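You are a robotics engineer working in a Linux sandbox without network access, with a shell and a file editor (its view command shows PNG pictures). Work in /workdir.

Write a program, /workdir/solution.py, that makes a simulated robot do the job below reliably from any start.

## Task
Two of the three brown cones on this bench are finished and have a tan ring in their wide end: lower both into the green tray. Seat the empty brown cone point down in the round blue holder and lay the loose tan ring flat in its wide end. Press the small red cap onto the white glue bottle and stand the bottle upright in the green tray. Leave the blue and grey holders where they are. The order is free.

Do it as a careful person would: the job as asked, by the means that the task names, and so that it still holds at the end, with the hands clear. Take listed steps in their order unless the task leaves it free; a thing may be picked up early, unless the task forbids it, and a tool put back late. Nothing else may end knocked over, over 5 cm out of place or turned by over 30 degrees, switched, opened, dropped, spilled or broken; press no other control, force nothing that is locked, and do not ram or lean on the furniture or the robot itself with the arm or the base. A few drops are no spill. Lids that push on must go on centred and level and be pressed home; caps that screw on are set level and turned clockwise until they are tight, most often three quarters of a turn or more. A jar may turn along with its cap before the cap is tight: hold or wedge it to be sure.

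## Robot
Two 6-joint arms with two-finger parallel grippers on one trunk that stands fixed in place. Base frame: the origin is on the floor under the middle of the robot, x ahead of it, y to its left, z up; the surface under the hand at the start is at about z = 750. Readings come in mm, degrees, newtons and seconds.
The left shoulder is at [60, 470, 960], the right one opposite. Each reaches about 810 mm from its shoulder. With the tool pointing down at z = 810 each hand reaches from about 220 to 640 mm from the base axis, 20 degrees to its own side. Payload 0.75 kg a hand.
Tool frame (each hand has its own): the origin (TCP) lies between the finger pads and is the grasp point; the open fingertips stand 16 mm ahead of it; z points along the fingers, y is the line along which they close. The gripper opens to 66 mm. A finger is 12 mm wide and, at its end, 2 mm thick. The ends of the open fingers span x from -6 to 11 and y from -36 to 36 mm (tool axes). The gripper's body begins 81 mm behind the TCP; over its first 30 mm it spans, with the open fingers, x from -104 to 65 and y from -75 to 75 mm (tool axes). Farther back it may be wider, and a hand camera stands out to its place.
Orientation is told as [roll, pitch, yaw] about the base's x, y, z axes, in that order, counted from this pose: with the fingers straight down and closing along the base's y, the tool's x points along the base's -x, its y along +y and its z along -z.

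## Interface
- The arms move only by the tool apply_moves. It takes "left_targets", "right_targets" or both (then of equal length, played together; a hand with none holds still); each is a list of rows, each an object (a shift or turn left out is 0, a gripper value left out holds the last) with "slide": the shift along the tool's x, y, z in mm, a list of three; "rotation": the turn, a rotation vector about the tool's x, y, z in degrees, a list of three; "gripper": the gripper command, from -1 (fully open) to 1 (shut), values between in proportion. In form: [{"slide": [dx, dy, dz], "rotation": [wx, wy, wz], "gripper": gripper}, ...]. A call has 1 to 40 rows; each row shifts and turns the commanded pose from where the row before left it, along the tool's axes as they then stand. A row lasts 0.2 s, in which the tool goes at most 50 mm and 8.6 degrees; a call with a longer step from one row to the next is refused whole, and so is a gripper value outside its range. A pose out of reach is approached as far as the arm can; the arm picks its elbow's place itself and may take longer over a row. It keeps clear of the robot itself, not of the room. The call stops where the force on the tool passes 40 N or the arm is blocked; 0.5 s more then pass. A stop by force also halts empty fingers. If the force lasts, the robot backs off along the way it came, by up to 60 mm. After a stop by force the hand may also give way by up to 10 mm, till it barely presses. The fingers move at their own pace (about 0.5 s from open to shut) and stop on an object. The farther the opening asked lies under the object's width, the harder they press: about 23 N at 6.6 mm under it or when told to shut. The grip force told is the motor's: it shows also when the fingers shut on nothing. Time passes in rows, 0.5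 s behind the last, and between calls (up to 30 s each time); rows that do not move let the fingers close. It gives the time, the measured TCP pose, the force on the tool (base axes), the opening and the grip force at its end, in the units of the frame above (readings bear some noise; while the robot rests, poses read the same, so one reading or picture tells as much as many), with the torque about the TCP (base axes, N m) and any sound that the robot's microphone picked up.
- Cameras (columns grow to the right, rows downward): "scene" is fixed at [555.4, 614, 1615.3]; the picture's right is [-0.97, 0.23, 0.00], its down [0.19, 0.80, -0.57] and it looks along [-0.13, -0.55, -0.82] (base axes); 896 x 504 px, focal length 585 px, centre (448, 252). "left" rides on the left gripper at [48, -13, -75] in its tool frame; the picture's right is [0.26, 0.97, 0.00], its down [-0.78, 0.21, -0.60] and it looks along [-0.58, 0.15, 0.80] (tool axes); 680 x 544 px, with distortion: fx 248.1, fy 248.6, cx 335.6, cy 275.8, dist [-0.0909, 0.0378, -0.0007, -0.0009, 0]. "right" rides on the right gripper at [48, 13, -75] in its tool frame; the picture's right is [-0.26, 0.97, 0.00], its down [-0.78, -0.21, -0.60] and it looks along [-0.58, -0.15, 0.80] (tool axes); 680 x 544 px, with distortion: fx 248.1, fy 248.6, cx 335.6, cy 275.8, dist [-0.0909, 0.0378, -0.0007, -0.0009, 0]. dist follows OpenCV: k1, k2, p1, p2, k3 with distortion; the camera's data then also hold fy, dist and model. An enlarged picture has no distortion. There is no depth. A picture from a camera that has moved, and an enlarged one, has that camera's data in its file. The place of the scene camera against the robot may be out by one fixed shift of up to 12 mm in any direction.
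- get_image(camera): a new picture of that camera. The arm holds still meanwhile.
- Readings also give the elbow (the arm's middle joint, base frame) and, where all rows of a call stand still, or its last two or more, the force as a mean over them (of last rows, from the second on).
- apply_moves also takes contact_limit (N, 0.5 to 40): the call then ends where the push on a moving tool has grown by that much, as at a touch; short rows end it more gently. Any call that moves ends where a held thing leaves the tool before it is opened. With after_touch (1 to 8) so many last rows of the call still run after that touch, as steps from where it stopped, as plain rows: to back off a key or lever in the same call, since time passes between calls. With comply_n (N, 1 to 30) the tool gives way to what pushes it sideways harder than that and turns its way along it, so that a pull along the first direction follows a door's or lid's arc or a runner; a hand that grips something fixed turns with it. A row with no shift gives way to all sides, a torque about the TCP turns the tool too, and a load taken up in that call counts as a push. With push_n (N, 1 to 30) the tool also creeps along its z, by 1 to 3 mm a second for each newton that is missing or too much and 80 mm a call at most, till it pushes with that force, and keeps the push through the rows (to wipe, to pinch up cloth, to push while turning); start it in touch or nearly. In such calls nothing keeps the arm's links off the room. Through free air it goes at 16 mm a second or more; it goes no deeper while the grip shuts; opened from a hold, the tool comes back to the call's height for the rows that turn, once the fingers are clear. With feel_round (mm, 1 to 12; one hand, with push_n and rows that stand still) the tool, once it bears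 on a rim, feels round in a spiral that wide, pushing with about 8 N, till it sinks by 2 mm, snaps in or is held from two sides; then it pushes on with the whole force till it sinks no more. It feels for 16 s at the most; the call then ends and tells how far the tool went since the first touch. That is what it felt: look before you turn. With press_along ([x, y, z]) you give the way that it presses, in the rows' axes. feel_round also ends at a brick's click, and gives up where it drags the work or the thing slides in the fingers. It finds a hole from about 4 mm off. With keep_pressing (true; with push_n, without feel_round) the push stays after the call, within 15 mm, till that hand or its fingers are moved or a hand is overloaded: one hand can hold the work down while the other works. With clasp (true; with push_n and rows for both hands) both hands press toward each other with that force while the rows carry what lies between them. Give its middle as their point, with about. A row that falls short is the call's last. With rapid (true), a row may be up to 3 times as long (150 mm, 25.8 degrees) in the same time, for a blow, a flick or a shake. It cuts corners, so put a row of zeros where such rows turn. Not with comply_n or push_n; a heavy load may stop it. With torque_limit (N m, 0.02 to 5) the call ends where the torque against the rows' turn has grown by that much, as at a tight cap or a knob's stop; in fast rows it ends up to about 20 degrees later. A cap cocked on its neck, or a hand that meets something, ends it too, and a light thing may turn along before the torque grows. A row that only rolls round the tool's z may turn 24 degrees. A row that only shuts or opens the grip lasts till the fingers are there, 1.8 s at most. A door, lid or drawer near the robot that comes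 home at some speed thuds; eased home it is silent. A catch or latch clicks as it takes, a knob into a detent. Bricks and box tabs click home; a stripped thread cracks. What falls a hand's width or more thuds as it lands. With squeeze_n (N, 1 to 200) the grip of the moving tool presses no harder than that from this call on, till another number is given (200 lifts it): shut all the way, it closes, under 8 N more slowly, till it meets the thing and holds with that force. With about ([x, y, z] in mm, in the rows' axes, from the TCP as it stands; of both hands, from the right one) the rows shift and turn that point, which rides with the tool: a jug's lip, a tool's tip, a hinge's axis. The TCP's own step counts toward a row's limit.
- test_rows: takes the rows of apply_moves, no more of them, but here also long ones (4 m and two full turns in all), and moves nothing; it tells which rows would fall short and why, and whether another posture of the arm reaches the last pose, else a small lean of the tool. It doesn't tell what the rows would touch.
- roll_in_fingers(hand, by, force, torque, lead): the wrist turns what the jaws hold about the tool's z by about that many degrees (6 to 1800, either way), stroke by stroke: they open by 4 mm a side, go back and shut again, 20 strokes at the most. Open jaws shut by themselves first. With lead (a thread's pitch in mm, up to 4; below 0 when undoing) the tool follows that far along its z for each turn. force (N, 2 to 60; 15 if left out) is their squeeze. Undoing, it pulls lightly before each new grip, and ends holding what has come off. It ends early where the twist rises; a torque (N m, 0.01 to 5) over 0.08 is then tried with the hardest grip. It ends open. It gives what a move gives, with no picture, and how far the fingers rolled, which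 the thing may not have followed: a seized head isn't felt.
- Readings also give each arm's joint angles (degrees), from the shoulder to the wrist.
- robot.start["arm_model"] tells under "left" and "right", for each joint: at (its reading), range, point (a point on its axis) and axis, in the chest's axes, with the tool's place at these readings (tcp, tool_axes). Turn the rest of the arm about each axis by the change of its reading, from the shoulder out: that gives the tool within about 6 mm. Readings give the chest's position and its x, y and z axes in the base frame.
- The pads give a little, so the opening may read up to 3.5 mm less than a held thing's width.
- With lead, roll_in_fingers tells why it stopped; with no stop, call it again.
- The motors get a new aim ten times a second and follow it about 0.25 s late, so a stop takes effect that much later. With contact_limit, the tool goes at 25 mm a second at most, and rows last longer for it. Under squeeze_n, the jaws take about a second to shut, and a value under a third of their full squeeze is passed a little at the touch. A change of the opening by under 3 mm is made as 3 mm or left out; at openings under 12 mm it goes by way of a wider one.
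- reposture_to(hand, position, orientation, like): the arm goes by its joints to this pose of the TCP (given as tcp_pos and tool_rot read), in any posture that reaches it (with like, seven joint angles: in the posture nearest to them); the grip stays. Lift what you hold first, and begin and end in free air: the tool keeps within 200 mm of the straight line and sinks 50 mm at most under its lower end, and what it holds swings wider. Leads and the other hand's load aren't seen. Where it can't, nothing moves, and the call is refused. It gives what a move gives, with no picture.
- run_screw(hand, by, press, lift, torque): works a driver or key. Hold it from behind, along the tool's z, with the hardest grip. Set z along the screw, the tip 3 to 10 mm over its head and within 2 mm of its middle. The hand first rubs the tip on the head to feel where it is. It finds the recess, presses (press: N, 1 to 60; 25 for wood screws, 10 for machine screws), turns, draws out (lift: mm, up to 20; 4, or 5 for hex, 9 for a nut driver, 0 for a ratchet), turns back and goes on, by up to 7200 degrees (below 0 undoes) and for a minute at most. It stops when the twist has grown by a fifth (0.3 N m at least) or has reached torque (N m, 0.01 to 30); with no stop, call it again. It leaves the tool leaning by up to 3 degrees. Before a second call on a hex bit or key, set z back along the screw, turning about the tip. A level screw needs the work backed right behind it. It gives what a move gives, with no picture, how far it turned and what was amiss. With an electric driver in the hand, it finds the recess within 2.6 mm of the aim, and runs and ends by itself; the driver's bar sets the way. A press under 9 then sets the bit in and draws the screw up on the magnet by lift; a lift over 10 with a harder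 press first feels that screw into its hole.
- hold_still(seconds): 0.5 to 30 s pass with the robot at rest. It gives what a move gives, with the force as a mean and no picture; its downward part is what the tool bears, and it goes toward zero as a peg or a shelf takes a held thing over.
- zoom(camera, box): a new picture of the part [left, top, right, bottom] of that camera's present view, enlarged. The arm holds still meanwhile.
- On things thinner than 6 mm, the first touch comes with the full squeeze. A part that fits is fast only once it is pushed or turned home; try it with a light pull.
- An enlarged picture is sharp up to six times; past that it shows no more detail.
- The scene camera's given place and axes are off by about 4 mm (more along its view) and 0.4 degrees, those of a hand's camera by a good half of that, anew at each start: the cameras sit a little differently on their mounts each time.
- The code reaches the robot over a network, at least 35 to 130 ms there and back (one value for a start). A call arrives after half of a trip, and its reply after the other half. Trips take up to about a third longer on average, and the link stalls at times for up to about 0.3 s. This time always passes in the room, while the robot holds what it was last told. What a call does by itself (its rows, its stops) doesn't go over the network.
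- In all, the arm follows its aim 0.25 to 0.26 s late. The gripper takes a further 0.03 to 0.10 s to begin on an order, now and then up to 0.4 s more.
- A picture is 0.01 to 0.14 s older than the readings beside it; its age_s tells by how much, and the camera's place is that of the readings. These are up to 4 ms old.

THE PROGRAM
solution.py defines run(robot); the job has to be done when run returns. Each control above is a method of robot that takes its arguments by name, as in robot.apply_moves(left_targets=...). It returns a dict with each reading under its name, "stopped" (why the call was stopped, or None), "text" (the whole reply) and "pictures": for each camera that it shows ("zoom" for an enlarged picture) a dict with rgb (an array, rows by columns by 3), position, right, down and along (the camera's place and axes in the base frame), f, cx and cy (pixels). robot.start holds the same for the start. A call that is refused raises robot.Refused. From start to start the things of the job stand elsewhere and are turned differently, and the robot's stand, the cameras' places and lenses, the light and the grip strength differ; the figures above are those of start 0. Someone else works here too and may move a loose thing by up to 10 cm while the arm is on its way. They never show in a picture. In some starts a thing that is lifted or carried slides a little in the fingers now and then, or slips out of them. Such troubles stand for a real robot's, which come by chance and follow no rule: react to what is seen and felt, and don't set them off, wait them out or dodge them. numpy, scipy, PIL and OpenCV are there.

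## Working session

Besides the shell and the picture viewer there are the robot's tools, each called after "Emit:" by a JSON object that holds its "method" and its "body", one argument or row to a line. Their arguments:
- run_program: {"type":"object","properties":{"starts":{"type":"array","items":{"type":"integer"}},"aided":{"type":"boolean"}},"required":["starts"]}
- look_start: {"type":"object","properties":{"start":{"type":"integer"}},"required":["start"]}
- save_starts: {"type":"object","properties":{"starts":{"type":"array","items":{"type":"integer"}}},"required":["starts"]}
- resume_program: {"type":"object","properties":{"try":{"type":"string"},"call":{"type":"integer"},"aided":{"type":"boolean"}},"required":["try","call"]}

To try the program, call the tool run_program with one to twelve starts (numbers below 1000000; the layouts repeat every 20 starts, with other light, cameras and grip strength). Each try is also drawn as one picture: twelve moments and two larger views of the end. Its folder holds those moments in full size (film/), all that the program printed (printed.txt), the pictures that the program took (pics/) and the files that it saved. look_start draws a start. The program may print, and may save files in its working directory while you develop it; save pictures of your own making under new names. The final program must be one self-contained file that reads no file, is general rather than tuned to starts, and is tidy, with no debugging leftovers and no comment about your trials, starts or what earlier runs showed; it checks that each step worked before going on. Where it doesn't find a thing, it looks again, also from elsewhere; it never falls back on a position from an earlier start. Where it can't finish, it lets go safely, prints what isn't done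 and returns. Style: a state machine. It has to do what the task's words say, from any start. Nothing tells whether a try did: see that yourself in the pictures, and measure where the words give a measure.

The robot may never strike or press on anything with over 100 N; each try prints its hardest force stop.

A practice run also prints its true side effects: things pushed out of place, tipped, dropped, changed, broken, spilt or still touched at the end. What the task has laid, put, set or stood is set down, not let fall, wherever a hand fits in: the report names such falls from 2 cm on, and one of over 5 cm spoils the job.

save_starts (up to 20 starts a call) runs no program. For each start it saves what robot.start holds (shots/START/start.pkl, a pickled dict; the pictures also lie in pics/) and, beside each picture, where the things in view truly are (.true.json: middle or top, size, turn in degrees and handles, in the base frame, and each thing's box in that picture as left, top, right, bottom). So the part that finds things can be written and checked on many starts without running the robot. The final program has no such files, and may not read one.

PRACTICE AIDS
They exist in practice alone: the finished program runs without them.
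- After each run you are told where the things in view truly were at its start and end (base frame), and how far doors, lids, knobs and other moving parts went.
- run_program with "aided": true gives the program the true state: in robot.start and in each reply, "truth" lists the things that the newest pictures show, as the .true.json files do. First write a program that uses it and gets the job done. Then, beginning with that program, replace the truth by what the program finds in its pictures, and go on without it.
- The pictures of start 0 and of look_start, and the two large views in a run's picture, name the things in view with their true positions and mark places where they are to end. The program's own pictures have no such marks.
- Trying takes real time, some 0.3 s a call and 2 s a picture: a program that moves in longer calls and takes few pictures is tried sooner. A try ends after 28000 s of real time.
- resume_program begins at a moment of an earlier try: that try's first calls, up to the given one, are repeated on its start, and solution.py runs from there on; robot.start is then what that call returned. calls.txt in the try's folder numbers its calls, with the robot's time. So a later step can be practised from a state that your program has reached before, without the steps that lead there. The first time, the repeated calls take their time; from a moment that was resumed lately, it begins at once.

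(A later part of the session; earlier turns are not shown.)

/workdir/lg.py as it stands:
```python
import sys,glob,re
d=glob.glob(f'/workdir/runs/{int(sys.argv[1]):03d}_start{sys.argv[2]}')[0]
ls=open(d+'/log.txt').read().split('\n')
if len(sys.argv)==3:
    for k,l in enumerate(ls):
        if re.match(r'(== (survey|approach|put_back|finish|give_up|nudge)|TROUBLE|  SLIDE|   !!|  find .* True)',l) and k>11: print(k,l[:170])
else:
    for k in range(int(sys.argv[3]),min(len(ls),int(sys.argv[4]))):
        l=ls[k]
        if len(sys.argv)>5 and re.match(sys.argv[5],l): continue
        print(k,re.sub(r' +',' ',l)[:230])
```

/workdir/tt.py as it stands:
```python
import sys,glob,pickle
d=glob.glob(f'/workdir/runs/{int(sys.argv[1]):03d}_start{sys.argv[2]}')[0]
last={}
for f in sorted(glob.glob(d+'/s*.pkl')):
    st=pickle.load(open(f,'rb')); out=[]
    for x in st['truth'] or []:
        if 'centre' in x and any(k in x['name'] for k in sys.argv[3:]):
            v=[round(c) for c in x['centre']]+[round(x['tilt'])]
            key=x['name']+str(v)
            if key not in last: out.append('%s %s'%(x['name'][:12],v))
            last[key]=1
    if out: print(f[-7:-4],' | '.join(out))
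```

```bash
cd /workdir && python lg.py 022 33 235 470 'look|errors' | cut -c1-260
```

```text
235  errors [ 0.3 0.1 0.2 0.2 2.3 2.9 5.4 -1.2 0.8] in tool [ 2.7 0.3 18.2] axis [ 43. 1. -90.] doubt 3.0
236  move [396.5 -3.1 890.5] calls 185..187 miss 0.6 [-0.1 -0.2 -0.5 -0.2 0.2 0.2] F [-1. 1.2 -2.7]
237  look 49 left 0.2s tray 0.1 0.79 | grey 0.5 0.67 | ring 0.9 0.82 e[ 1 -1 -1] t1/7 | empt 0.1 1.00 e[ 0 -1 -1] t0/0 
238  errors [ 0.1 0.1 0.2 0.3 2.4 2.5 5. -0.8 0.6] in tool [ 2.7 0.4 18.3] axis [ 44. 1. -90.] doubt 1.2
239  move [396.3 -3.3 890.5] calls 189..191 miss 0.8 [ 0.2 -0.7 0.4 -0.1 0.1 0.1] F [-0.7 1.1 -0.9]
240  look 50 left 0.3s tray 0.2 0.74 | grey 0.5 0.61 | ring 0.9 0.82 e[ 0 -1 -2] t1/8 | empt 0.1 1.00 e[ 0 -1 -1] t0/0 
241  errors [ 0.1 0.1 0.2 0.3 2.4 2.5 5.1 -0.8 0.5] in tool [ 2.4 0.4 18.8] axis [ 43. 1. -90.] doubt 1.2
242  move [396.8 -3.6 873.2] calls 193..197 miss 0.9 [-0.4 -0.7 0.3 -0.3 0.2 0. ] F [ 1.9 -3.3 0. ]
243 == release ring call 197 t 359.6 real 664
244  grip 66.0 -> 65.9 0.0
245 == check ring call 198 t 360.7 real 666
246  move [376.8 8.6 923.2] calls 199..199 miss 1.8 [-0.6 0.7 -1.4 0.1 0.2 0.1] F [-3.2 2.4 -1.3]
247  look 51 left 0.1s tray 0.1 0.59 | grey 0.6 0.59 | ring 1.0 0.84 e[ 0 0 -1] t3/1 | empt 1.0 1.00 e[ 0 0 -1] t0/0 
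248  errors [ 0.1 0.1 0.2 0.2 2.4 2.6 5.1 -0.8 0.5] in tool [-1.6 -0.4 84.7] axis [ 44. 8. -89.] doubt 1.3
249 == choose ring call 200 t 363.3 real 670
250  way second cone right 34.4 [ -14. 52. 68. 55. 58. -104.]
251 == approach second cone call 200 t 363.3 real 673
252  grip 66.0 -> 65.9 0.1
253  find second cone False 0.9s
254  look 52 right 1.0s tray 0.0 0.00 e[-1 1 0] t0/0 | blue 0.1 0.00 | seco 1.0 0.40 e[ 0 1 -2] t70/69 
255  errors [-0.6 -0.1 -0. 3. 1.6 -0.9 4.7 -3.8 -0.6] in tool [ 4.2 -4. 77.5] axis [-82. 36. 44.] doubt 1.6
256  move [ 677. -448.6 798.3] calls 206..206 miss 1.2 [ 1. -0.6 -0.4 0. 0. 0. ] F [-6.9 2.2 0.8]
257  find second cone False 0.9s
258  look 53 right 1.0s tray 0.0 0.00 e[-1 1 0] t0/0 | seco 0.9 0.27 e[ 0 1 -2] t70/69 
259  errors [-0.6 -0.1 -0. 3. 1.6 -0.9 4.7 -3.8 -0.6] in tool [ 7.2 -0.5 37.9] axis [-81. 38. 45.] doubt 1.6
260  look 54 scene 0.1s tray 0.3 0.99 e[0 1 0] t0/0 | grey 0.8 0.90 | cap 1.0 0.97 | bott 0.7 0.88 | seco 1.0 0.61 e[ 0 2 -2] t70/69 
261  move [ 690.3 -426.4 776.6] calls 209..210 miss 1.3 [ 0.1 -0.3 1.1 -0.2 -0.1 -0.1] F [-9.8 2.4 1.1]
262  find second cone False 0.9s
263  look 55 right 1.0s tray 0.0 0.00 e[0 1 0] t0/0 | seco 0.8 0.30 e[-2 0 -2] t70/69 
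264  errors [-0.7 -0.1 0. 3.1 1.7 -1.1 4.7 -3.9 -0.6] in tool [ 7.8 -1.1 5.5] axis [-81. 38. 44.] doubt 1.1
265 == grip second cone call 211 t 393.9 real 742
266  grip 0 -> 39.7 6.9
267  move [ 690.9 -427.3 838.1] calls 213..213 miss 0.8 [-0.1 -0.4 -0.7 -0.2 0.1 0. ] F [17.5 -2.6 -1.5]
268 == carry second cone call 213 t 400.3 real 755
269  SLIDE [-5.1 -0. -3.5] [-2.8 7.2 -4.3]
270  look 56 right 0.2s tray 0.0 0.00 e[0 1 0] t0/0 | bott 0.2 0.55 | firs 0.2 0.71 | seco 0.7 0.56 e[-7 -5 4] t75/69 
271  errors [-0.7 -0.2 0.2 3.1 1. -0.6 4.6 -3.4 0. ] in tool [ 2.6 -0.1 2.5] axis [-81. 12. 57.] doubt 1.8
272 == put_back second cone call 214 t 400.3 real 757
273  move [ 687.2 -476. 831.6] calls 216..220 miss 1.2 [-0.7 -0.3 0.9 -0.1 -0.1 0.1] F [ 5.7 -1.9 -2. ]
274  move [ 687.2 -476. 771.6] calls 221..225 miss 4.1 [ 1.3 -1.2 3.5 -0.1 -0.5 -0.2] F [-12.7 3.9 5.2]
275  grip 66.0 -> 65.5 0.1
276 == check second cone call 226 t 422.6 real 791
277  move [ 651.9 -526.5 818. ] calls 227..227 miss 1.1 [ 0.3 -0.5 0.8 -0.4 -0.2 0.2] F [ 2.7 -2.4 -0.4]
278  look 57 right 0.1s tray 0.0 0.00 e[0 0 0] t0/0 | seco 0.9 0.86 e[-1 0 -1] t71/71 
279  errors [-0.7 -0.1 0.2 3.1 0.9 -0.7 4.3 -3.7 -0.1] in tool [ 0.3 6.6 87.2] axis [-76. 37. 53.] doubt 2.4
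280 == choose second cone call 228 t 425.6 real 798
281  way second cone right 35.0 [ -17. 48. 74. 58. 53. -105.]
282 == approach second cone call 228 t 425.6 real 801
283  grip 66.0 -> 65.5 0.0
284  look 58 right 0.1s tray 0.0 0.00 e[0 0 0] t0/0 | seco 1.0 0.78 e[-1 1 -1] t71/71 
285  errors [-0.7 -0.1 0.2 3.1 0.9 -0.7 4.2 -3.7 -0.1] in tool [ 0.1 -3.9 76.1] axis [-80. 39. 46.] doubt 1.7
286  move [ 652.8 -509.6 824.1] calls 232..232 miss 1.4 [-0.2 1.2 0.5 -0.1 -0.1 0.2] F [-3.2 1.1 -1.8]
287  move [ 672.7 -485.1 797.6] calls 233..234 miss 0.4 [-0.1 0.1 -0.2 -0.3 -0. 0.3] F [-2.3 2.1 -0.2]
288  look 59 right 0.1s tray 0.0 0.00 e[0 0 0] t0/0 | seco 0.9 0.74 e[ 0 1 -1] t71/71 
289  errors [-0.7 -0.1 0.1 3.1 0.9 -0.8 4.1 -3.7 -0.2] in tool [ 7.2 -1.8 38.1] axis [-80. 38. 46.] doubt 1.3
290  move [ 689.2 -465. 775.8] calls 236..237 miss 1.3 [-0.7 0.4 -1. -0.1 0. -0.1] F [-6.7 1.8 -0.2]
291  look 60 right 0.1s tray 0.0 0.00 e[0 0 0] t0/0 | seco 0.8 0.68 e[-1 1 -1] t71/71 
292  errors [-0.7 -0.1 0.1 3.1 0.9 -0.9 3.9 -3.7 -0. ] in tool [ 6.2 -3.1 3.7] axis [-80. 38. 46.] doubt 1.0
293  move [ 689.7 -465.1 775.9] calls 239..243 miss 1.0 [-0.6 -0.7 -0.4 -0.1 -0.3 -0. ] F [15.6 -3.4 -2.7]
294 == grip second cone call 243 t 450.2 real 851
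295  grip 0 -> 49.8 7.3
296  move [ 688.3 -466.4 834.4] calls 245..245 miss 5.3 [-0.5 0.5 -5. 0.1 0.6 0.2] F [10.5 -2.8 -4. ]
297 == carry second cone call 245 t 454.7 real 858
298  SLIDE [-5. 0. 2.8] [-0.6 11.6 -2.9]
299  look 61 right 0.2s tray 0.0 0.00 e[0 0 0] t0/0 | seco 0.9 0.42 e[-4 5 2] t82/71 
300  errors [-0.7 -0.1 0.1 3.1 0.9 -0.9 3.9 -3.7 -0. ] in tool [0.1 0.1 7.4] axis [-74. 6. 67.] doubt 3.9
301 == put_back second cone call 246 t 454.7 real 860
302  move [ 682.9 -469.7 831.1] calls 247..248 miss 0.7 [-0.3 -0.3 -0.6 0.1 -0.1 -0.1] F [ 2. 0.3 -0.5]
303  move [ 682.9 -469.7 771.1] calls 249..249 miss 0.5 [ 0.2 0.3 -0.3 -0.1 -0. 0.1] F [-2. 0.7 0.2]
304  grip 66.0 -> 65.7 0.1
305 == check second cone call 250 t 463.2 real 875
306  move [ 640.6 -519. 807.9] calls 251..251 miss 1.3 [ 0.8 0.8 -0.4 -0.2 -0.1 -0. ] F [-6.9 3.2 1. ]
307  look 62 right 0.1s tray 0.0 0.00 e[0 0 0] t0/0 | bott 0.3 0.43 | firs 0.1 0.84 | seco 1.0 0.77 e[ 0 0 -1] t71/71 
308  errors [-0.8 -0. 0.1 3.3 1.1 -0.7 3.7 -3.8 -0. ] in tool [-0.3 3.1 83.4] axis [-72. 20. 66.] doubt 2.6
309 == choose second cone call 252 t 466.2 real 883
310  way second cone right 34.6 [ -12. 40. 91. 73. 35. -108.]
311 == approach second cone call 252 t 466.2 real 887
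312  grip 66.0 -> 65.7 0.1
313  look 63 right 0.1s tray 0.0 0.00 e[0 0 0] t0/0 | seco 1.0 0.73 e[ 0 0 -1] t71/71 
314  errors [-0.8 -0.1 0.1 3.3 1.1 -0.6 3.7 -3.8 -0.1] in tool [ 9.4 -0.6 79.8] axis [-80. 38. 46.] doubt 1.7
315  move [ 665.7 -474.4 797.6] calls 256..256 miss 1.7 [ 1.3 0.8 0.6 -0. -0. -0.1] F [ 1.8 1.3 -1.9]
316  look 64 right 0.1s tray 0.0 0.00 e[0 0 0] t0/0 | seco 0.9 0.64 e[ 0 0 -1] t71/71 
317  errors [-0.8 -0.1 0.1 3.3 1.1 -0.7 3.7 -3.8 -0.1] in tool [ 9. -1.5 37.3] axis [-80. 39. 46.] doubt 1.2
318  move [ 686.9 -459.6 775.9] calls 258..259 miss 1.2 [ 0.7 -0.7 0.5 0.3 -0.1 -0.3] F [-14.6 1.2 3. ]
319  find second cone False 0.6s
320  look 65 right 0.7s tray 0.0 0.00 e[0 0 0] t0/0 | seco 0.8 0.55 e[-3 1 -1] t71/71 
321  errors [-0.7 -0. 0. 3.3 1.2 -0.8 3.2 -3.9 0.1] in tool [ 7.5 -2.3 5. ] axis [-80. 38. 46.] doubt 0.9
322 == grip second cone call 260 t 481.6 real 920
323  grip 0 -> 51.9 7.4
324  move [ 688.5 -459.2 837.9] calls 262..262 miss 3.4 [ 0.3 -0. -3.3 -0.2 -0.2 -0.1] F [ 7.8 -1.2 -3.3]
325 == carry second cone call 262 t 486.7 real 929
326  SLIDE [-5.7 0. -0.2] [-0.5 12. -2.8]
327  look 66 right 0.1s tray 0.0 0.00 e[0 0 0] t0/0 | seco 0.9 0.41 e[-5 7 4] t83/71 
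328  errors [-0.7 -0. 0. 3.3 1.2 -0.8 3.2 -3.9 0.1] in tool [3.1 0.1 5.4] axis [-73. 5. 69.] doubt 5.2
329 == put_back second cone call 263 t 486.7 real 930
330  move [ 682.6 -458.7 832.6] calls 264..264 miss 1.7 [-0.6 1.5 -0.6 -0.1 0.2 0.3] F [-6.9 1.1 -0.1]
331  move [ 682.6 -458.7 772.6] calls 265..267 miss 1.7 [-1.1 -0.7 -1. -0.2 0.2 0. ] F [-10.3 0.5 1.8]
332  grip 66.0 -> 65.5 0.2
333 == check second cone call 268 t 498.3 real 952
334  move [ 627.3 -496.6 807.5] calls 269..269 miss 1.4 [-0.2 -0.3 1.3 -0.3 -0.3 0.2] F [-3. 0.2 0.2]
335  look 67 right 0.1s tray 0.0 0.00 e[0 0 0] t0/0 | firs 0.2 0.89 | seco 1.0 0.73 e[-1 -1 -1] t71/71 
336  errors [-0.8 0. 0. 3.7 1. -0.6 3. -4.1 0. ] in tool [ 1.2 7.5 85. ] axis [-72. 19. 67.] doubt 2.7
337 == choose second cone call 270 t 501.3 real 961
338  way second cone right 37.7 [ -10. 38. 95. 77. 31. -109.]
339 == approach second cone call 270 t 501.3 real 965
340  grip 66.0 -> 65.5 0.1
341  look 68 right 0.1s tray 0.0 0.00 e[0 0 0] t0/0 | seco 1.0 0.70 e[ 0 -1 -1] t71/71 
342  errors [-0.8 0. 0. 3.6 1. -0.5 3. -4.1 0. ] in tool [ 5.4 0.3 79.9] axis [-84. 20. 50.] doubt 1.8
343  move [ 664.6 -462.6 797.5] calls 274..274 miss 0.9 [-0.7 -0.4 -0.3 -0.2 0.2 0.1] F [-11.5 0.4 3.3]
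344  look 69 right 0.1s tray 0.0 0.00 e[0 0 0] t0/0 | seco 1.0 0.65 e[ 0 -1 -1] t71/71 
345  errors [-0.8 0. 0. 3.6 1. -0.6 3. -4.1 -0. ] in tool [ 6.7 -0.7 38.4] axis [-84. 20. 50.] doubt 1.3
346  move [ 686.6 -449.1 775.9] calls 276..277 miss 1.1 [-0. -0.8 0.7 0.1 0. 0.1] F [-9.7 2.7 1.5]
347  look 70 right 0.1s tray 0.0 0.00 e[0 0 0] t0/0 | seco 0.9 0.74 e[ 0 -1 -1] t71/71 
348  errors [-0.8 0. 0. 3.6 1. -0.6 3. -4.1 -0.1] in tool [ 7.9 -0.2 4.9] axis [-84. 20. 51.] doubt 0.9
349 == grip second cone call 278 t 516.7 real 999
350  grip 0 -> 50.0 8.4
351  move [ 687.1 -450.6 836.5] calls 280..280 miss 1.5 [ 1. 0.2 1. -0. -0.3 -0.2] F [ 2.6 -1. -0.4]
352 == carry second cone call 280 t 521.1 real 1005
353  SLIDE [-1.1 -0.1 -5.1] [-6.8 5.9 -3.1]
354  look 71 right 0.2s tray 0.0 0.00 e[0 0 0] t0/0 | seco 0.9 0.61 e[-6 -1 4] t76/71 
355  errors [-0.8 0. 0. 3.6 1. -0.6 3. -4.1 -0.1] in tool [ 6.2 -0.3 0.4] axis [-80. 12. 60.] doubt 6.1
356 == put_back second cone call 281 t 521.1 real 1007
357  move [ 686.1 -445.7 832.7] calls 283..283 miss 0.9 [ 0.1 -0.8 0.4 -0.2 0.1 -0. ] F [-2.4 0.4 -0.2]
358  move [ 686.1 -445.7 772.7] calls 284..284 miss 1.8 [ 0.7 -0.4 1.5 0.3 -0.1 -0.1] F [-12. 2. 3.1]
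359  grip 66.0 -> 65.9 0.1
360 == check second cone call 285 t 531.4 real 1025
361  move [ 648.7 -495.3 816.1] calls 286..286 miss 2.3 [ 0.8 1.4 1.4 -0.1 -0.5 0.3] F [-5.3 1.3 1.3]
362  look 72 right 0.1s tray 0.0 0.00 e[-1 -1 0] t0/0 | seco 1.0 0.86 e[-1 -1 -1] t71/71 
363  errors [-0.8 0. 0. 3.4 0.9 -0.6 2.6 -4.1 -0.2] in tool [ 6. -2.1 79.1] axis [-80. 14. 59.] doubt 2.2
364 == choose second cone call 287 t 534.4 real 1030
365  way second cone right 34.3 [ -12. 42. 88. 68. 39. -106.]
366 == approach second cone call 287 t 534.4 real 1034
367  grip 66.0 -> 65.9 0.0
368  look 73 right 0.1s tray 0.0 0.00 e[-1 -1 0] t0/0 | seco 1.0 0.77 e[-1 -1 -1] t71/71 
369  errors [-0.8 0. -0. 3.4 0.9 -0.6 2.5 -4.1 -0.3] in tool [ 8.4 -0.2 80.3] axis [-80. 38. 46.] doubt 1.5
370  move [ 669.6 -461.1 797.5] calls 291..291 miss 1.7 [-1.2 1.1 0.2 0.1 0.1 0.1] F [-2.6 0.3 -0.1]
371  look 74 right 0.1s tray 0.0 0.00 e[-1 -1 0] t0/0 | seco 0.9 0.70 e[-1 -1 -1] t71/71 
372  errors [-0.9 0. -0. 3.4 0.9 -0.6 2.5 -4.1 -0.3] in tool [ 7.2 -3.2 38.3] axis [-80. 38. 46.] doubt 1.2
373  move [ 689.4 -444.6 775.8] calls 293..295 miss 0.8 [ 0.6 -0.4 0.3 -0.2 -0.1 0.2] F [-11.9 2.2 1.8]
374  look 75 right 0.1s tray 0.0 0.00 e[-1 -1 0] t0/0 | seco 0.8 0.72 e[-3 1 -1] t71/71 
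375  errors [-0.7 0.1 -0.1 3.6 0.8 -0.8 2. -4.2 -0.1] in tool [ 7.6 -3.1 4.7] axis [-80. 38. 46.] doubt 0.9
376 == grip second cone call 296 t 550.9 real 1063
377  grip 0 -> 50.7 8.4
378  !! 298 apply_moves stopped in row 7 (right hand): the held thing left the tool; the commanded pose is now the measured one stopped in row 7 (right hand): the held thing left the tool; the commanded pose is now the measured one No
379 TROUBLE stopped: stopped in row 7 (right hand): the held thing left the tool; the commanded pose is now the measured one
380 == recover second cone call 298 t 556.0 real 1072
381  grip 0 -> 0.0 25.4
382  grip 66.0 -> 65.9 0.0
383  grip 66.0 -> 65.9 0.0
384 == survey second cone call 301 t 559.5 real 1078
385  look 76 scene 0.1s tray 1.0 0.98 e[ 0 -1 0] t0/0 | blue 0.7 1.00 | grey 1.0 0.96 | ring 0.9 0.96 | cap 0.8 0.93 | bott 0.7 0.92 | firs 1.0 0.96 | seco 1.0 0.99 e[-1 -1 -1] t71/71 | empt 0.7 1.00 
386  find second cone False 0.0s
387  look 77 scene 0.1s tray 0.3 1.00 e[-1 -1 0] t0/0 | grey 0.6 0.90 | cap 1.0 0.99 | bott 0.7 0.90 | seco 1.0 0.99 e[-1 0 -1] t71/71 
388  find second cone False 0.0s
389  look 78 right 0.1s tray 0.4 0.77 e[0 0 0] t0/0 | firs 0.3 0.98 | seco 1.0 0.99 e[-1 0 -1] t71/71 
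390  errors [-0.8 0.1 -0.2 3.3 0.9 -0.6 2.1 -4.2 0. ] in tool [ 7.9 5.3 231.5] axis [-58. 81. -12.] doubt 1.4
391  find second cone False 0.0s
392 == choose second cone call 308 t 573.8 real 1107
393  way second cone right 34.1 [ -11. 41. 90. 71. 35. -106.]
394 == approach second cone call 308 t 573.8 real 1110
395  grip 66.0 -> 65.9 0.0
396  look 79 right 0.1s tray 0.0 0.00 e[0 0 0] t0/0 | seco 1.0 0.75 e[-1 0 -1] t71/71 
397  errors [-0.8 0.1 -0.2 3.2 1.1 -0.7 2.1 -4.2 -0.1] in tool [ 9.2 -2.4 80.1] axis [-80. 38. 46.] doubt 1.3
398  move [ 671.5 -459.4 797.5] calls 312..313 miss 1.0 [ 0.3 0.8 -0.4 0.2 0. -0.3] F [ 4.6 -1.1 -0.7]
399  look 80 right 0.1s tray 0.0 0.00 e[0 0 0] t0/0 | seco 0.9 0.64 e[-1 0 -1] t71/71 
400  errors [-0.8 0.1 -0.2 3.2 1.1 -0.7 2.2 -4.2 -0.3] in tool [ 8. -1.9 37.4] axis [-80. 39. 46.] doubt 1.0
401  move [ 692.3 -444.1 775.8] calls 315..315 miss 1.2 [-0.6 0.9 -0.5 0. -0.1 0.1] F [ 1.6 -0.6 -0.2]
402  look 81 right 0.1s tray 0.0 0.00 e[0 0 0] t0/0 | seco 0.8 0.84 e[-2 0 -1] t71/71 
403  errors [-0.8 0.1 -0.3 3.1 1.1 -0.8 1.8 -4.1 -0.1] in tool [ 7. -3.6 4. ] axis [-80. 38. 46.] doubt 0.8
404  move [ 692.4 -444.2 775.8] calls 317..319 miss 0.9 [-0.7 0.1 0.4 0.1 0.3 0.1] F [-12.1 0.3 2.2]
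405 == grip second cone call 319 t 595.6 real 1150
406  grip 0 -> 52.6 5.9
407  move [ 692.1 -444.2 836.3] calls 321..321 miss 1.7 [ 0.9 1.4 0.5 -0.2 -0.2 0.1] F [-3.9 -0.3 -0.4]
408 == carry second cone call 321 t 599.9 real 1156
409  SLIDE [-4.8 0. -0.8] [-0.3 12.5 -2.4]
410  look 82 right 0.1s tray 0.0 0.00 e[0 0 0] t0/0 | seco 0.9 0.41 e[-5 5 5] t83/71 
411  errors [-0.8 0.1 -0.2 3.3 0.9 -0.6 1.8 -4. 0.1] in tool [2.8 0. 4.2] axis [-73. 4. 69.] doubt 2.0
412 == put_back second cone call 322 t 599.9 real 1158
413  move [ 687.8 -444. 831.7] calls 323..324 miss 1.8 [-0.7 -1.2 -0.9 -0.2 0.2 -0.1] F [-3. -1.4 -0.9]
414  move [ 687.8 -444. 771.7] calls 325..326 miss 1.9 [ 0.7 0.2 1.6 0.2 -0.2 -0.2] F [-2.6 -0.1 0.5]
415  grip 66.0 -> 65.9 0.1
416 == check second cone call 327 t 610.4 real 1173
417  move [ 634.5 -482.9 807.7] calls 328..328 miss 1.2 [ 1. 0.6 0.2 -0.1 -0. -0.1] F [ 2.1 -0.6 -2.1]
418  look 83 right 0.1s tray 0.0 0.00 e[0 0 0] t0/0 | firs 0.2 0.85 | seco 1.0 0.75 e[-1 0 -1] t71/71 
419  errors [-0.8 0.1 -0.2 3.4 1. -0.3 1.7 -4.1 0.1] in tool [ 3.4 0.8 80.5] axis [-70. 25. 67.] doubt 2.5
420 == choose second cone call 329 t 613.6 real 1183
421 == review second cone call 329 t 613.6 real 1183
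422  look 84 right 0.2s tray 0.7 0.98 e[ 1 -1 0] t0/0 | cap 1.0 0.95 | bott 0.7 0.72 | firs 1.0 0.91 | seco 0.7 0.93 e[-1 0 -1] t71/71 
423  errors [-0.9 0. -0.2 3.3 1. -0.5 2. -4.8 0.2] in tool [ 108.8 -268.2 182.4] axis [-93. 34. 16.] doubt 1.0
424  look 85 right 0.1s tray 0.5 0.96 e[ 0 -1 0] t0/0 | blue 0.7 0.99 | ring 0.9 0.86 | cap 0.9 0.98 | bott 0.7 0.81 | firs 1.0 0.76 | seco 0.0 0.00 e[-1 0 -1] t71/71 | empt 0.7 0.96 
425  errors [-1. 0. -0.2 3.4 0.9 -0.6 2.3 -4.4 0.7] in tool [ 166.9 -488.9 158.1] axis [-100. -6. 5.] doubt 1.2
426 == survey second cone call 333 t 624.6 real 1204
427  look 86 scene 0.1s tray 1.0 0.98 e[ 0 -1 0] t0/0 | blue 0.7 1.00 | grey 1.0 0.97 | ring 0.9 0.94 | cap 0.8 0.94 | bott 0.7 0.92 | firs 1.0 0.96 | seco 1.0 0.99 e[ 0 -1 -1] t71/71 | empt 0.7 1.00 
428 == choose second cone call 335 t 628.0 real 1213
429 == finish second cone call 335 t 628.0 real 1213
430 
```

```bash
cd /workdir && python lg.py 022 1108 70 125 'errors' | cut -c1-300; python tt.py 22 1108 finished | head -20; cat dev_log.py
```

```text
70 == grip second cone call 47 t 90.5 real 152
71  grip 0 -> 53.5 8.2
72  move [ 434.5 -262.9 882.3] calls 49..49 miss 0.8 [ 0.7 -0.2 0.3 0.1 -0.2 -0.1] F [ 3.4 -0.8 -0.3]
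73 == carry second cone call 49 t 94.8 real 160
74  find first cone True 0.6s 0.76 [632.2 -17.5 771.3] e[19 14 -1] t71/71
75  look 14 right 0.8s tray 0.3 0.38 e[-6 0 0] t0/0 | grey 0.4 0.84 | ring 0.4 0.91 | seco 0.8 0.99 e[-4 -1 0] t0/1 | firs 1.0 0.40 | empt 0.8 0.71 MOVED ['first cone']
76  errors [-0.3 0.1 -0.8 0.6 0.7 -3.5 -5.6 -1.1 -3.4] in tool [11.4 -0. 20.2] axis [-88. -0. -47.] doubt 1.3
77 TROUBLE the first cone has moved
78 == recover second cone call 50 t 94.8 real 162
79  grip 0 -> 53.5 8.6
80 == carry second cone call 51 t 96.8 real 164
81  look 15 right 0.1s tray 0.3 0.28 e[-6 1 0] t0/0 | grey 0.4 0.67 | ring 0.4 0.90 | seco 0.8 0.99 e[-4 -1 -1] t0/1 | firs 1.0 0.39 | empt 0.8 0.75 
82  errors [-0.3 0.1 -0.8 0.5 0.7 -3.5 -5.6 -1.1 -3.6] in tool [11.5 -0. 20.1] axis [-88. -0. -47.] doubt 1.2
83  !! 55 apply_moves stopped in row 22 (right hand): the held thing left the tool; the commanded pose is now the measured one heard: thud / stopped in row 22 (right hand): the held thing left the tool; the commanded pose is now the 
84 TROUBLE stopped: stopped in row 22 (right hand): the held thing left the tool; the commanded pose is now the measured one
85 == recover second cone call 55 t 106.9 real 178
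86  grip 0 -> 13.9 0.1
87  grip 66.0 -> 66.0 0.1
88  grip 66.0 -> 66.0 0.0
89 == survey second cone call 58 t 110.2 real 182
90  look 16 scene 0.2s tray 1.0 0.90 e[-4 -2 0] t0/0 | blue 1.0 0.96 | grey 0.7 0.96 | ring 1.0 0.84 | cap 0.8 1.00 | bott 1.0 0.81 | seco 1.0 0.06 e[-52 49 -2] t71/70 | firs 0.9 0.08 | empt 1.0 0.90 
91  find first cone False 2.1s
92  find second cone False 2.1s
93  look 17 scene 0.2s tray 0.9 0.92 e[-4 -2 0] t0/0 | blue 0.9 0.98 | cap 0.8 0.99 | bott 0.8 0.76 | seco 1.0 0.04 e[-52 49 -2] t71/70 | firs 0.9 0.06 | empt 1.0 0.90 
94  find first cone False 1.1s
95  find second cone True 1.1s 0.80 [611.7 -34. 771.4] e[-4 -3 -1] t71/71
96  find first cone True 0.5s 0.66 [ 621.8 -164.6 771.4] e[-1 -2 -2] t71/70
97  look 18 right 0.7s tray 0.7 1.00 e[-4 -2 0] t0/0 | ring 1.0 0.72 | seco 0.5 0.92 e[-4 -2 -1] t71/71 | firs 0.5 0.70 | empt 0.7 0.99 MOVED ['first cone']
98  errors [-0.4 0.1 -0.8 0.6 0.8 -3.5 -6.6 -1.5 -3.9] in tool [ 35.5 -0.6 231.3] axis [-19. -95. -26.] doubt 0.9
99  find first cone False 1.5s
100  find second cone False 0.0s
101  look 19 scene 0.1s tray 1.0 0.94 e[-4 -2 0] t0/0 | blue 0.1 1.00 | grey 0.7 0.81 | cap 0.2 1.00 | bott 1.0 0.84 | seco 0.9 0.62 e[-4 -2 -1] t71/71 | firs 0.9 0.38 | empt 0.5 0.84 
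102  find first cone False 0.9s
103 == choose second cone call 65 t 126.7 real 213
104  way cap right 3.7 [57. 40. 75. -5. 46. 15.]
105 == approach cap call 65 t 126.7 real 213
106  grip 36 -> 36.1 0.1
107  look 20 right 0.1s tray 0.2 0.48 | blue 0.7 1.00 | cap 1.0 1.00 e[-3 -1 0] t0/0 | bott 0.5 0.45 e[-3 -1 0] t0/0 | firs 0.3 0.32 | empt 1.0 0.77 
108  errors [-0.5 0. -1. 0.4 1.2 -3.6 -6.1 0.6 -4.4] in tool [ 8.6 2. 77.1] axis [-34. -0. -94.] doubt 0.6
109  move [384.3 4.5 838.5] calls 69..69 miss 1.7 [0.2 0.4 1.6 0.1 0. 0.1] F [-3.2 -4.9 -1.2]
110  move [391.9 12.8 807.4] calls 70..70 miss 1.9 [ 1.6 -0.8 0.2 -0.2 -0.2 0.1] F [ 0.3 -0.5 0.3]
111  look 21 right 0.1s tray 0.2 0.41 | blue 0.6 1.00 | cap 1.0 1.00 e[-2 -1 0] t0/0 | bott 0.2 0.59 e[-3 -1 0] t0/0 | empt 1.0 0.72 
112  errors [-0.5 0. -1. 0.4 1.2 -3.5 -6. 0.6 -4.4] in tool [ 6.6 1.9 41.3] axis [-34. -0. -94.] doubt 0.5
113  move [398.1 19.6 782.1] calls 72..75 miss 0.9 [-0.8 -0.1 -0.2 -0.1 0.2 -0.2] F [-3.4 -4.2 -0.9]
114  look 22 right 0.1s blue 0.5 1.00 | cap 1.0 0.99 e[-2 -1 0] t0/0 | bott 0.1 0.28 e[-3 -1 0] t0/0 | empt 0.9 0.93 
115  errors [-0.5 0. -0.9 0.4 1.3 -3.6 -5.9 0.8 -4.5] in tool [ 5.5 -0.5 14.1] axis [-34. 0. -94.] doubt 0.5
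116 == grip cap call 76 t 145.4 real 232
117  grip 0 -> 13.0 20.7
118  move [397.3 19.7 822. ] calls 78..78 miss 2.5 [ 1.5 1.8 -0.3 0.2 -0.3 0.1] F [ 5.7 9.3 -2.7]
119 == carry cap call 78 t 149.0 real 236
120  look 23 right 0.2s blue 0.4 1.00 | cap 0.7 0.92 e[-2 -1 0] t0/1 | bott 0.2 0.54 e[-3 -1 0] t0/0 | firs 0.2 0.23 
121  errors [-0.5 -0. -1. 0.4 1.3 -3.6 -5.9 0.8 -4.5] in tool [ 5.2 0. 14. ] axis [-35. -0. -94.] doubt 3.5
122  way cap right 0.1 [50. 22. 91. -2. 47. 7.]
123 == lower cap call 80 t 153.1 real 242
124  find bottle False 0.2s
001 finished con [405, 85, 804, 0] | finished con [450, -255, 804, 0]
007 finished con [404, 84, 864, 3]
008 finished con [610, -33, 841, 72]
009 finished con [613, -31, 795, 72]
010 finished con [613, -31, 772, 71]
014 finished con [451, -256, 864, 1]
016 finished con [616, -31, 772, 71] | finished con [623, -163, 773, 70]


import pickle,time,io
np.set_printoptions(precision=1,suppress=True,linewidth=200)
_LOG=open('log.txt','w'); _N=[0]; _T0=time.time(); _LAST={}
def L(*a): print(*a,file=_LOG,flush=True)
_SHAPES={k:v for k,v in list(globals().items()) if isinstance(v,Shape)}
for _s in (1,-1): _SHAPES['BLADES%d'%_s]=BLADES[_s]; _SHAPES['KNUCKLES%d'%_s]=KNUCKLES[_s]
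def _plain(w,view):
    def ref(b): return None if b is None else ('arm',b.side) if isinstance(b,Arm) else ('thing',b.name)
    def own(o):
        if o is w.scene: return ('scene',)
        for h,a in w.arms.items():
            if o is a.camera: return ('camera',h)
        return ref(o)
    return dict(cov=w.belief.covariance.astype(np.float64),spans=[(own(o),s.start,s.stop) for o,s in w.belief.spans.items()],scene=w.scene.local,
        arms={h:dict(q=a.q,errors=a.errors,opening=a.opening,held=a.held and a.held.name,camera=a.camera.local) for h,a in w.arms.items()},
        things={n:dict(local=t.local,carrier=ref(t.carrier),wit=t.witnesses) for n,t in w.things.items()},
        cam=view.camera.carrier.side if view.camera.carrier else 'scene',meta=view.meta,truth=_LAST.get('truth'))
def _doubt(self,body,other):
    m=(np.linalg.inv(lever(body.middle))@(self.levers(body)-self.levers(other)))[:3]; return np.sqrt(np.linalg.eigvalsh(m@self.covariance@m.T)[-1])
Belief.doubt=_doubt
_vinit=View.__init__
def _vi(self,picture,*a,**k): _vinit(self,picture,*a,**k); self.meta={k:v for k,v in picture.items() if k!='rgb'}
View.__init__=_vi
_TN={CONE:('finished cone','brown cone'),RING:('tan ring',),CAP:('glue bottle cap',),BOTTLE:('glue bottle',),TRAY:('green packing tray',),BLUE_HOLDER:('cone holder',),GREY_HOLDER:('cone holder',)}
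def _err(t):
    c=[x for x in _LAST.get('truth') or [] if x['name'] in _TN[t.shape] and 'centre' in x]
    if not c: return ''
    x=min(c,key=lambda x:np.linalg.norm(t.middle-x['centre'])); return ' e%s t%d/%d'%(np.round(t.middle-x['centre']).astype(int),tilt(t.T),x['tilt'])
_look=World.look
def _lk(w,view,wanted=None):
    _N[0]+=1; st=_plain(w,view); pickle.dump(st,open('s%03d.pkl'%_N[0],'wb')); cv2.imwrite('s%03d.png'%_N[0],view.rgb[...,::-1])
    t0=time.time(); r=_look(w,view,wanted); job=_LAST['job']
    L(' look %d %s %.1fs'%(_N[0],st['cam'],time.time()-t0),' | '.join('%s %.1f %.2f%s'%(n[:4],t.seen,t.quality,_err(t) if t in (job.thing,job.host) else '') for n,t in w.things.items() if t.seen>0.1 or t in (job.thing,job.host)),'MOVED' if r else '',[t.name for t in r] or '')
    a=view.camera.carrier
    if a and job.thing: L('     errors',a.errors,'in tool',apply(inverse(a.T),job.thing.middle),'axis',(a.T[:3,:3].T@job.thing.T[:3,2]*100).round(),'doubt %.1f'%w.belief.doubt(job.thing,job.host if a.held else a))
    im=(255*(view.rgb/255.)**0.7).astype(np.uint8); al=list(w.things.values())+view.blinds
    for t in list(w.things.values())+[b for b in view.blinds if b.name=='finger' and b.carrier is a]:
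        if not view.covers(t): continue
        o=Outline(view,t,al)
        if o.count<1: continue
        off,ww=o.measure(4)
        for uv,d,k in zip(o.uv,off,ww):
            x,y=np.round(uv).astype(int); im[max(y,0):y+2,max(x,0):x+2]=(0,255,0) if k>0.4 and abs(d)<1.5 else (255,0,255)
    cv2.imwrite('a%03d.jpg'%_N[0],im[...,::-1])
    return r
World.look=_lk
_find=World.find
def _fd(w,view,name,near=None):
    t0=time.time(); r=_find(w,view,name,near); t=w.things.get(name)
    L('  find',name,r,'%.1fs'%(time.time()-t0),*(('%.2f'%t.trust,t.middle,_err(t)) if r else ())); return r
World.find=_fd
_fs=World.follow_slide
def _fsl(w,view,t):
    T=t.local; _fs(w,view,t)
    if t.local is not T: L('  SLIDE',apply(t.local,t.centre)-apply(T,t.centre),difference(t.local,T)[3:])
World.follow_slide=_fsl
class _Rob:
    def __init__(s,r): s._r=r; s.start=r.start; s.Refused=r.Refused; s.n=0
    def __getattr__(s,k):
        f=getattr(s._r,k)
        def g(**a):
            r=f(**a); s.n+=1
            if 'truth' in r and r.get('pictures'): _LAST['truth']=r['truth']
            if 't' in r: _LAST['t']=r['t']
            if k in('apply_moves','reposture_to'):
                tx=r['text']
                odd=[l for l in tx.split('\n') if not l.startswith(('t:','left_','right_','chest','left joints allow','right joints allow'))]
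                if r['stopped'] or odd: L('   !!',s.n,k,r['stopped'],' / '.join(odd)[:300],r.get('heard'))
            return r
        return g
_note=Arm.note
def _nt(a,reply): _note(a,reply); a.reply=reply
Arm.note=_nt
_move=Arm.move
def _mv(a,T,pace=20,tolerance=np.inf):
    n=a.robot.n; r=_move(a,T,pace,tolerance); L('   move %s calls %d..%d miss %.1f'%(T[:3,3],n+1,a.robot.n,r),difference(a.T,T),'F',np.array(a.reply[a.side+'_force'])); return r
Arm.move=_mv
_probe=Arm.probe
def _pb(a,T):
    r=_probe(a,T); L('   probe call %d short %.1f'%(a.robot.n,r),difference(a.T,T),'F',np.array(a.reply[a.side+'_force'])); return r
Arm.probe=_pb
_grip=Arm.grip
def _gp(a,o,*k): _grip(a,o,*k); L('   grip',o,'->',a.opening,a.reply[a.side+'_gripper_force'])
Arm.grip=_gp
_press=Arm.press
def _pr(a,T,*x,**k):
    send=a.send
    def sd(*y,**z): send(*y,**z); L('    press',a.robot.n,difference(a.T,T),'cmd',a.command-a.q,'F',np.array(a.reply[a.side+'_force']),a.opening)
    a.send=sd
    try: return _press(a,T,*x,**k)
    finally: del a.send
Arm.press=_pr
def _wrap(name):
    f=getattr(Job,name)
    def g(self):
        L('==',name,self.thing and self.thing.name,'call',self.world.robot.n,'t',_LAST.get('t'),'real %d'%(time.time()-_T0))
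        try: r=f(self)
        except Trouble as e: L('TROUBLE',e); raise
        way=self.pick if name=='choose' and r==self.approach else self.place if name=='carry' else None
        if way: L('   way',self.thing.name,self.arm.side,'%.1f'%way.cost,way.q.round())
        return r
    g.__name__=name; setattr(Job,name,g)
for _n in 'survey choose approach grip carry lower thread press release check recover finish put_back nudge give_up review'.split():
    if hasattr(Job,_n): _wrap(_n)
def run(robot):
    job=Job(_Rob(robot)); _LAST['job']=job; job.run()
```

```bash
cd /workdir && sed -n 60,68p runs/022_start33/calls.txt | cut -c1-400; grep -l "left the tool" runs/0[12]*/printed.txt runs/0[12]*/log.txt 2>/dev/null | tr '\n' ' '; cat t24.py cov.sh
```

```text
60 119.0 s apply_moves
61 119.1 s get_image
62 124.1 s apply_moves
63 125.2 s reposture_to
64 127.8 s apply_moves
65 129.3 s apply_moves
66 130.6 s apply_moves
67 131.6 s apply_moves
68 133.1 s apply_moves
runs/010_start0/printed.txt runs/014_start12/printed.txt runs/017_start1108/printed.txt runs/017_start1129/printed.txt runs/019_start1281/printed.txt runs/020_start33/printed.txt runs/020_start41/printed.txt runs/021_start46/printed.txt runs/021_start55/printed.txt runs/022_start1108/printed.txt runs/022_start33/printed.txt runs/010_start0/log.txt runs/014_start12/log.txt runs/017_start1108/log.txt runs/017_start1129/log.txt runs/019_start1281/log.txt runs/020_start33/log.txt runs/020_start41/log.txt runs/022_start1108/log.txt runs/022_start33/log.txt from rp import *
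import re
name=sys.argv[1]; hostn={'bottle':'tray','cap':'bottle','empty cone':'blue holder','ring':'empty cone'}.get(name,'tray')
rng=np.random.default_rng(1); res=[]; t0=time.time()
for d in sorted(glob.glob('/workdir/runs/015*'))[:int(sys.argv[2])]:
    txt=open(d+'/log.txt').read(); m=re.search('== carry '+name,txt)
    if not m: continue
    k=int(re.search(r' look (\d+) ',txt[m.start():])[1]); w,v,st=load(d,k); t=w.things[name]; host=w.things[hostn]; a0=t.middle.copy()
    for a in w.arms.values():
        a.held=None; a.q=solutions(a.shoulder,pose(a.shoulder + 265 * level(-60 * a.outward) + 90 * UP, aim(-60 * a.outward, 85)))[0]; a.T=a.true(a.q); a.opening=66
    cloud=cKDTree(np.vstack([apply(o.T,o.shape.cloud) for o in w.apart_from(t)])); edge=w.things['blue holder'].position[0]-50
    line=''
    while len(line)<6:
        p=a0+(host.position-a0)*rng.random()+rng.normal(size=3)*35; rest=KINDS[name].fallen[rng.integers(24)]
        t.carrier=None; t.local=shifted(rest,[p[0],p[1],750]); 
        if cloud.query(apply(t.T,t.shape.cloud))[0].min()<5 or p[0]<edge+15 or w.holder_of(t): continue
        w.put(t); way=plan_transfer(w,t,host); anyp=any(next(picks(w,a,t),None) for a in w.arms.values())
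        res.append((w.in_tray(t),bool(way),anyp)); line+=('T' if way else 't' if anyp else '_') if w.in_tray(t) else ('B' if way else 'b' if anyp else '.')
    print(line,end=' ',flush=True)
r=np.array(res); print("\n",name,"bench",r[~r[:,0],1:].mean(0),'tray',r[r[:,0],1:].mean(0),r[:,0].mean(),time.time()-t0)
(timeout 500 python t24.py bottle 12 > /tmp/o1 2>&1; timeout 200 python t24.py cap 12 >> /tmp/o1 2>&1) & (timeout 280 python t24.py "first cone" 8 >/tmp/o2 2>&1; timeout 280 python t24.py "empty cone" 8 >>/tmp/o2 2>&1); wait; cat /tmp/o1 /tmp/o2 | grep -v "Warn\|ret = \|r=np"
```

```bash
cd /workdir && for d in 010_start0 014_start12 017_start1108 017_start1129 019_start1281 020_start33 020_start41 022_start1108 022_start33; do echo "== $d"; grep -n -B4 -A14 "^TROUBLE.*left the tool" runs/$d/log.txt | grep -E "==|way|TROUBLE|find .* True|move" | cut -c1-150 | head -9; done; for d in 021_start46 021_start55; do echo == $d; cat runs/$d/printed.txt | cut -c1-150; done; cat rp.py
```

```text
== 010_start0
225-== carry ring call 139 t 274.7 real 383
228-   !! 141 apply_moves stopped in row 17 (left hand): the held thing left the tool; the commanded pose is now the measured one stopped in row 17 (l
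229:TROUBLE stopped: stopped in row 17 (left hand): the held thing left the tool; the commanded pose is now the measured one
230-== recover ring call 141 t 279.1 real 393
234-== survey ring call 144 t 282.4 real 396
== 014_start12
89-   move [505.7 -38.2 814.3] calls 59..59 miss 1.3 [-0.8 -0.8 -0.5 -0.4  0.2  0.2] F [-5.6 -4.  -0.8]
92-   !! 61 apply_moves stopped in row 6 (right hand): the held thing left the tool; the commanded pose is now the measured one stopped in row 6 (righ
93:TROUBLE stopped: stopped in row 6 (right hand): the held thing left the tool; the commanded pose is now the measured one
94-== recover second cone call 61 t 132.8 real 230
98-   move [505.7 -38.2 864.3] calls 65..65 miss 1.4 [ 0.1 -0.6 -1.1 -0.2 -0.1  0.1] F [-10.1  -8.2  -1.1]
99-== survey second cone call 65 t 138.9 real 237
101-  find tray True 0.9s 0.90 [570.8  13.1 774.8]  e[-2  5  0] t0/0
259-== lower ring call 174 t 330.8 real 551
262-   !! 176 apply_moves stopped in row 5 (left hand): the held thing left the tool; the commanded pose is now the measured one stopped in row 5 (lef
== 017_start1108
41-== carry first cone call 27 t 56.9 real 84
44-   !! 31 apply_moves stopped in row 23 (right hand): the held thing left the tool; the commanded pose is now the measured one stopped in row 23 (ri
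45:TROUBLE stopped: stopped in row 23 (right hand): the held thing left the tool; the commanded pose is now the measured one
46-== recover first cone call 31 t 68.1 real 104
50-== survey first cone call 34 t 71.4 real 109
52-  find first cone True 2.5s 0.67 [614.7 -41.6 771.3]  e[-6 -6 -1] t71/71
58-== choose first cone call 41 t 87.4 real 134
59-   way empty cone left 1.8 [-18.  38. 109.  46. -42. -23.]
== 017_start1129
99-   !! 57 apply_moves stopped in row 6 (right hand): the held thing left the tool; the commanded pose is now the measured one stopped in row 6 (righ
100:TROUBLE stopped: stopped in row 6 (right hand): the held thing left the tool; the commanded pose is now the measured one
101-== recover bottle call 57 t 96.1 real 155
105-== survey bottle call 60 t 99.2 real 159
108-  find bottle True 3.7s 0.47 [294.7 -13.4 804. ]  e[-84   7   0] t0/0
112-  find bottle True 0.9s 0.71 [382.  -7. 804.]  e[ 3 13  0] t0/0
== 019_start1281
82-   move [516.9 -61.7 816. ] calls 60..60 miss 5.0 [-1.8 -1.4 -4.2 -0.2  0.6 -0.1] F [-7.2 -6.  -3.7]
85-   !! 62 apply_moves stopped in row 6 (right hand): the held thing left the tool; the commanded pose is now the measured one stopped in row 6 (righ
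86:TROUBLE stopped: stopped in row 6 (right hand): the held thing left the tool; the commanded pose is now the measured one
87-== recover second cone call 62 t 136.2 real 218
91-   move [516.9 -61.7 866. ] calls 66..66 miss 2.9 [-0.1 -0.3 -2.8 -0.3  0.1  0.2] F [ 0.7  1.1 -0.9]
92-== survey second cone call 66 t 142.1 real 228
97-  find first cone True 0.7s 0.90 [561.3  14.6 771.3]  e[10  4 -1] t71/71
== 020_start33
84-   move [ 591.1 -214.   861.6] calls 58..58 miss 2.8 [-0.8  0.  -2.6 -0.   0.2 -0.1] F [ 8.   5.1 -2.4]
85-   !! 59 apply_moves stopped in row 8 (right hand): the held thing left the tool; the commanded pose is now the measured one stopped in row 8 (righ
86:TROUBLE stopped: stopped in row 8 (right hand): the held thing left the tool; the commanded pose is now the measured one
87-== recover second cone call 59 t 122.2 real 228
88-   !! 60 apply_moves stopped in row 1 (right hand): the held thing left the tool; the commanded pose is now the measured one stopped in row 1 (righ
89:TROUBLE stopped: stopped in row 1 (right hand): the held thing left the tool; the commanded pose is now the measured one
90-== recover second cone call 60 t 122.7 real 228
94-== survey second cone call 63 t 125.9 real 233
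96-  find second cone True 2.1s 0.86 [ 594.3 -193.8  771.4]  e[ 1  0 -1] t71/71
== 020_start41
226-   move [354.6 146.2 907.2] calls 155..155 miss 2.0 [-1.4  0.1 -1.2  0.3  0.2 -0.1] F [-1.  -0.4 -2.1]
227-   !! 157 apply_moves stopped in row 5 (left hand): the held thing left the tool; the commanded pose is now the measured one stopped in row 5 (lef
228:TROUBLE stopped: stopped in row 5 (left hand): the held thing left the tool; the commanded pose is now the measured one
229-== recover ring call 157 t 299.9 real 512
233-   move [354.6 146.2 907.2] calls 161..161 miss 2.2 [-0.5  0.3 -2.1  0.2  0.2 -0.1] F [-2.6  2.6 -2.5]
234-== survey ring call 161 t 305.3 real 517
236-  find ring True 0.0s 0.90 [350.8 148.3 845.8]  e[-2  0  1] t2/0
242-== choose ring call 167 t 313.2 real 529
== 022_start1108
81-== carry second cone call 51 t 96.8 real 164
84-   !! 55 apply_moves stopped in row 22 (right hand): the held thing left the tool; the commanded pose is now the measured one heard: thud / stopped
85:TROUBLE stopped: stopped in row 22 (right hand): the held thing left the tool; the commanded pose is now the measured one
86-== recover second cone call 55 t 106.9 real 178
90-== survey second cone call 58 t 110.2 real 182
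96-  find second cone True 1.1s 0.80 [611.7 -34.  771.4]  e[-4 -3 -1] t71/71
97-  find first cone True 0.5s 0.66 [ 621.8 -164.6  771.4]  e[-1 -2 -2] t71/70
== 022_start33
77-== carry second cone call 60 t 119.0 real 166
80-   !! 64 apply_moves stopped in row 5 (right hand): the held thing left the tool; the commanded pose is now the measured one heard: thud / stopped 
81:TROUBLE stopped: stopped in row 5 (right hand): the held thing left the tool; the commanded pose is now the measured one
82-== recover second cone call 64 t 127.8 real 177
86-== survey second cone call 67 t 131.6 real 184
88-  find second cone True 1.5s 0.68 [ 690.9 -429.1  767.7]  e[ 0  1 -2] t70/69
94-== choose second cone call 74 t 145.8 real 213
95-   way cap right 1.1 [50. 33. 86. -3. 50.  0.]
377-== grip second cone call 296 t 550.9 real 1063
== 021_start46
carry: stopped: stopped in row 7 (right hand): the held thing left the tool; the commanded pose is now the measured one
Not done: a finished cone is not in the tray
== 021_start55
carry: stopped: stopped in row 11 (left hand): the held thing left the tool; the commanded pose is now the measured one
The job is done.
from lib import *
import types,copy
class FakeRobot:
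    Refused=Exception
    def __init__(s): s.start=pickle.load(open('/workdir/shots/0/start.pkl','rb'))
_W={}
def whites(d):
    if d not in _W:
        _W[d]={c:bench_colour(np.ascontiguousarray(cv2.imread(f'{d}/pics/000_{c}.png')[...,::-1])) for c in ('scene','left','right')}
    return _W[d]
_BASE=[]
def load(d,k):
    """World and view as they were before look k."""
    st=pickle.load(open(f'{d}/s{k:03d}.pkl','rb'))
    if not _BASE: _BASE.append(FakeRobot())
    w=World.__new__(World); w.robot=_BASE[0]; w.belief=Belief(); w.things={}; w.sounds=[]; w.viewpoints=set()
    w.arms={h:Arm(w.robot,h,Belief(),w.sounds) for h in ('left','right')}
    w.scene=Body(st['scene']); w.white=whites(d)
    for h,a in w.arms.items():
        x=st['arms'][h]; a.belief=w.belief; a.q=x['q']; a.errors=x['errors']; a.opening=x['opening']; a.T=a.true(a.q); a.camera.local=x['camera']
    for n,x in st['things'].items():
        t=w.things[n]=Thing(n,KINDS[n].shape,x['local']); t.witnesses=dict(x.get('wit') or {}) or x.get('wit') or {'a':x.get('trust',0),'b':x.get('trust',0)}
    def ref(r): return None if r is None else w.scene if r[0]=='scene' else w.arms[r[1]].camera if r[0]=='camera' else w.arms[r[1]] if r[0]=='arm' else w.things[r[1]]
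    for n,x in st['things'].items(): w.things[n].carrier=ref(x['carrier'])
    for h,a in w.arms.items(): a.held=w.things.get(st['arms'][h]['held'])
    w.belief.covariance=st['cov']; w.belief.spans={ref(o):slice(a,b) for o,a,b in st['spans']}
    pic=dict(st['meta']); pic['rgb']=np.ascontiguousarray(cv2.imread(f'{d}/s{k:03d}.png')[...,::-1])
    return w,w.view(st['cam'],pic),st
TN={'brown':('finished cone','brown cone'),'tan':('tan ring',),'red':('glue bottle cap',),'white':('glue bottle',),'green':('green packing tray',),'blue':('cone holder',),'grey':('cone holder',)}
def errors(w,st):
    """error of each thing against the truth, less the common offset"""
    e={}
    for n,t in w.things.items():
        c=[x for x in st['truth'] or [] if x['name'] in TN[t.shape.colour] and 'centre' in x]
        if c:
            x=min(c,key=lambda x:np.linalg.norm(t.middle-x['centre'])); e[n]=t.middle-x['centre']
    if not e: return e
    good=[v for v in e.values() if np.linalg.norm(v)<25]
    m=np.median(good,axis=0) if good else 0
    return {n:v-m for n,v in e.items()}
def looks(pattern):
    for d in sorted(sum((glob.glob('/workdir/runs/'+p) for p in pattern.split(',')),[])):
        for f in sorted(glob.glob(d+'/s[0-9]*.pkl')): yield d,int(f[-7:-4])
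def advance(w,d,k):
    """The view of look k, with the arms moved on but the belief kept."""
    st=pickle.load(open(f'{d}/s{k:03d}.pkl','rb'))
    for h,a in w.arms.items():
        x=st['arms'][h]; a.take_pose(a.read(x['q']),x['q']); a.opening=x['opening']
    pic=dict(st['meta']); pic['rgb']=np.ascontiguousarray(cv2.imread(f'{d}/s{k:03d}.png')[...,::-1])
    return w.view(st['cam'],pic),st
```

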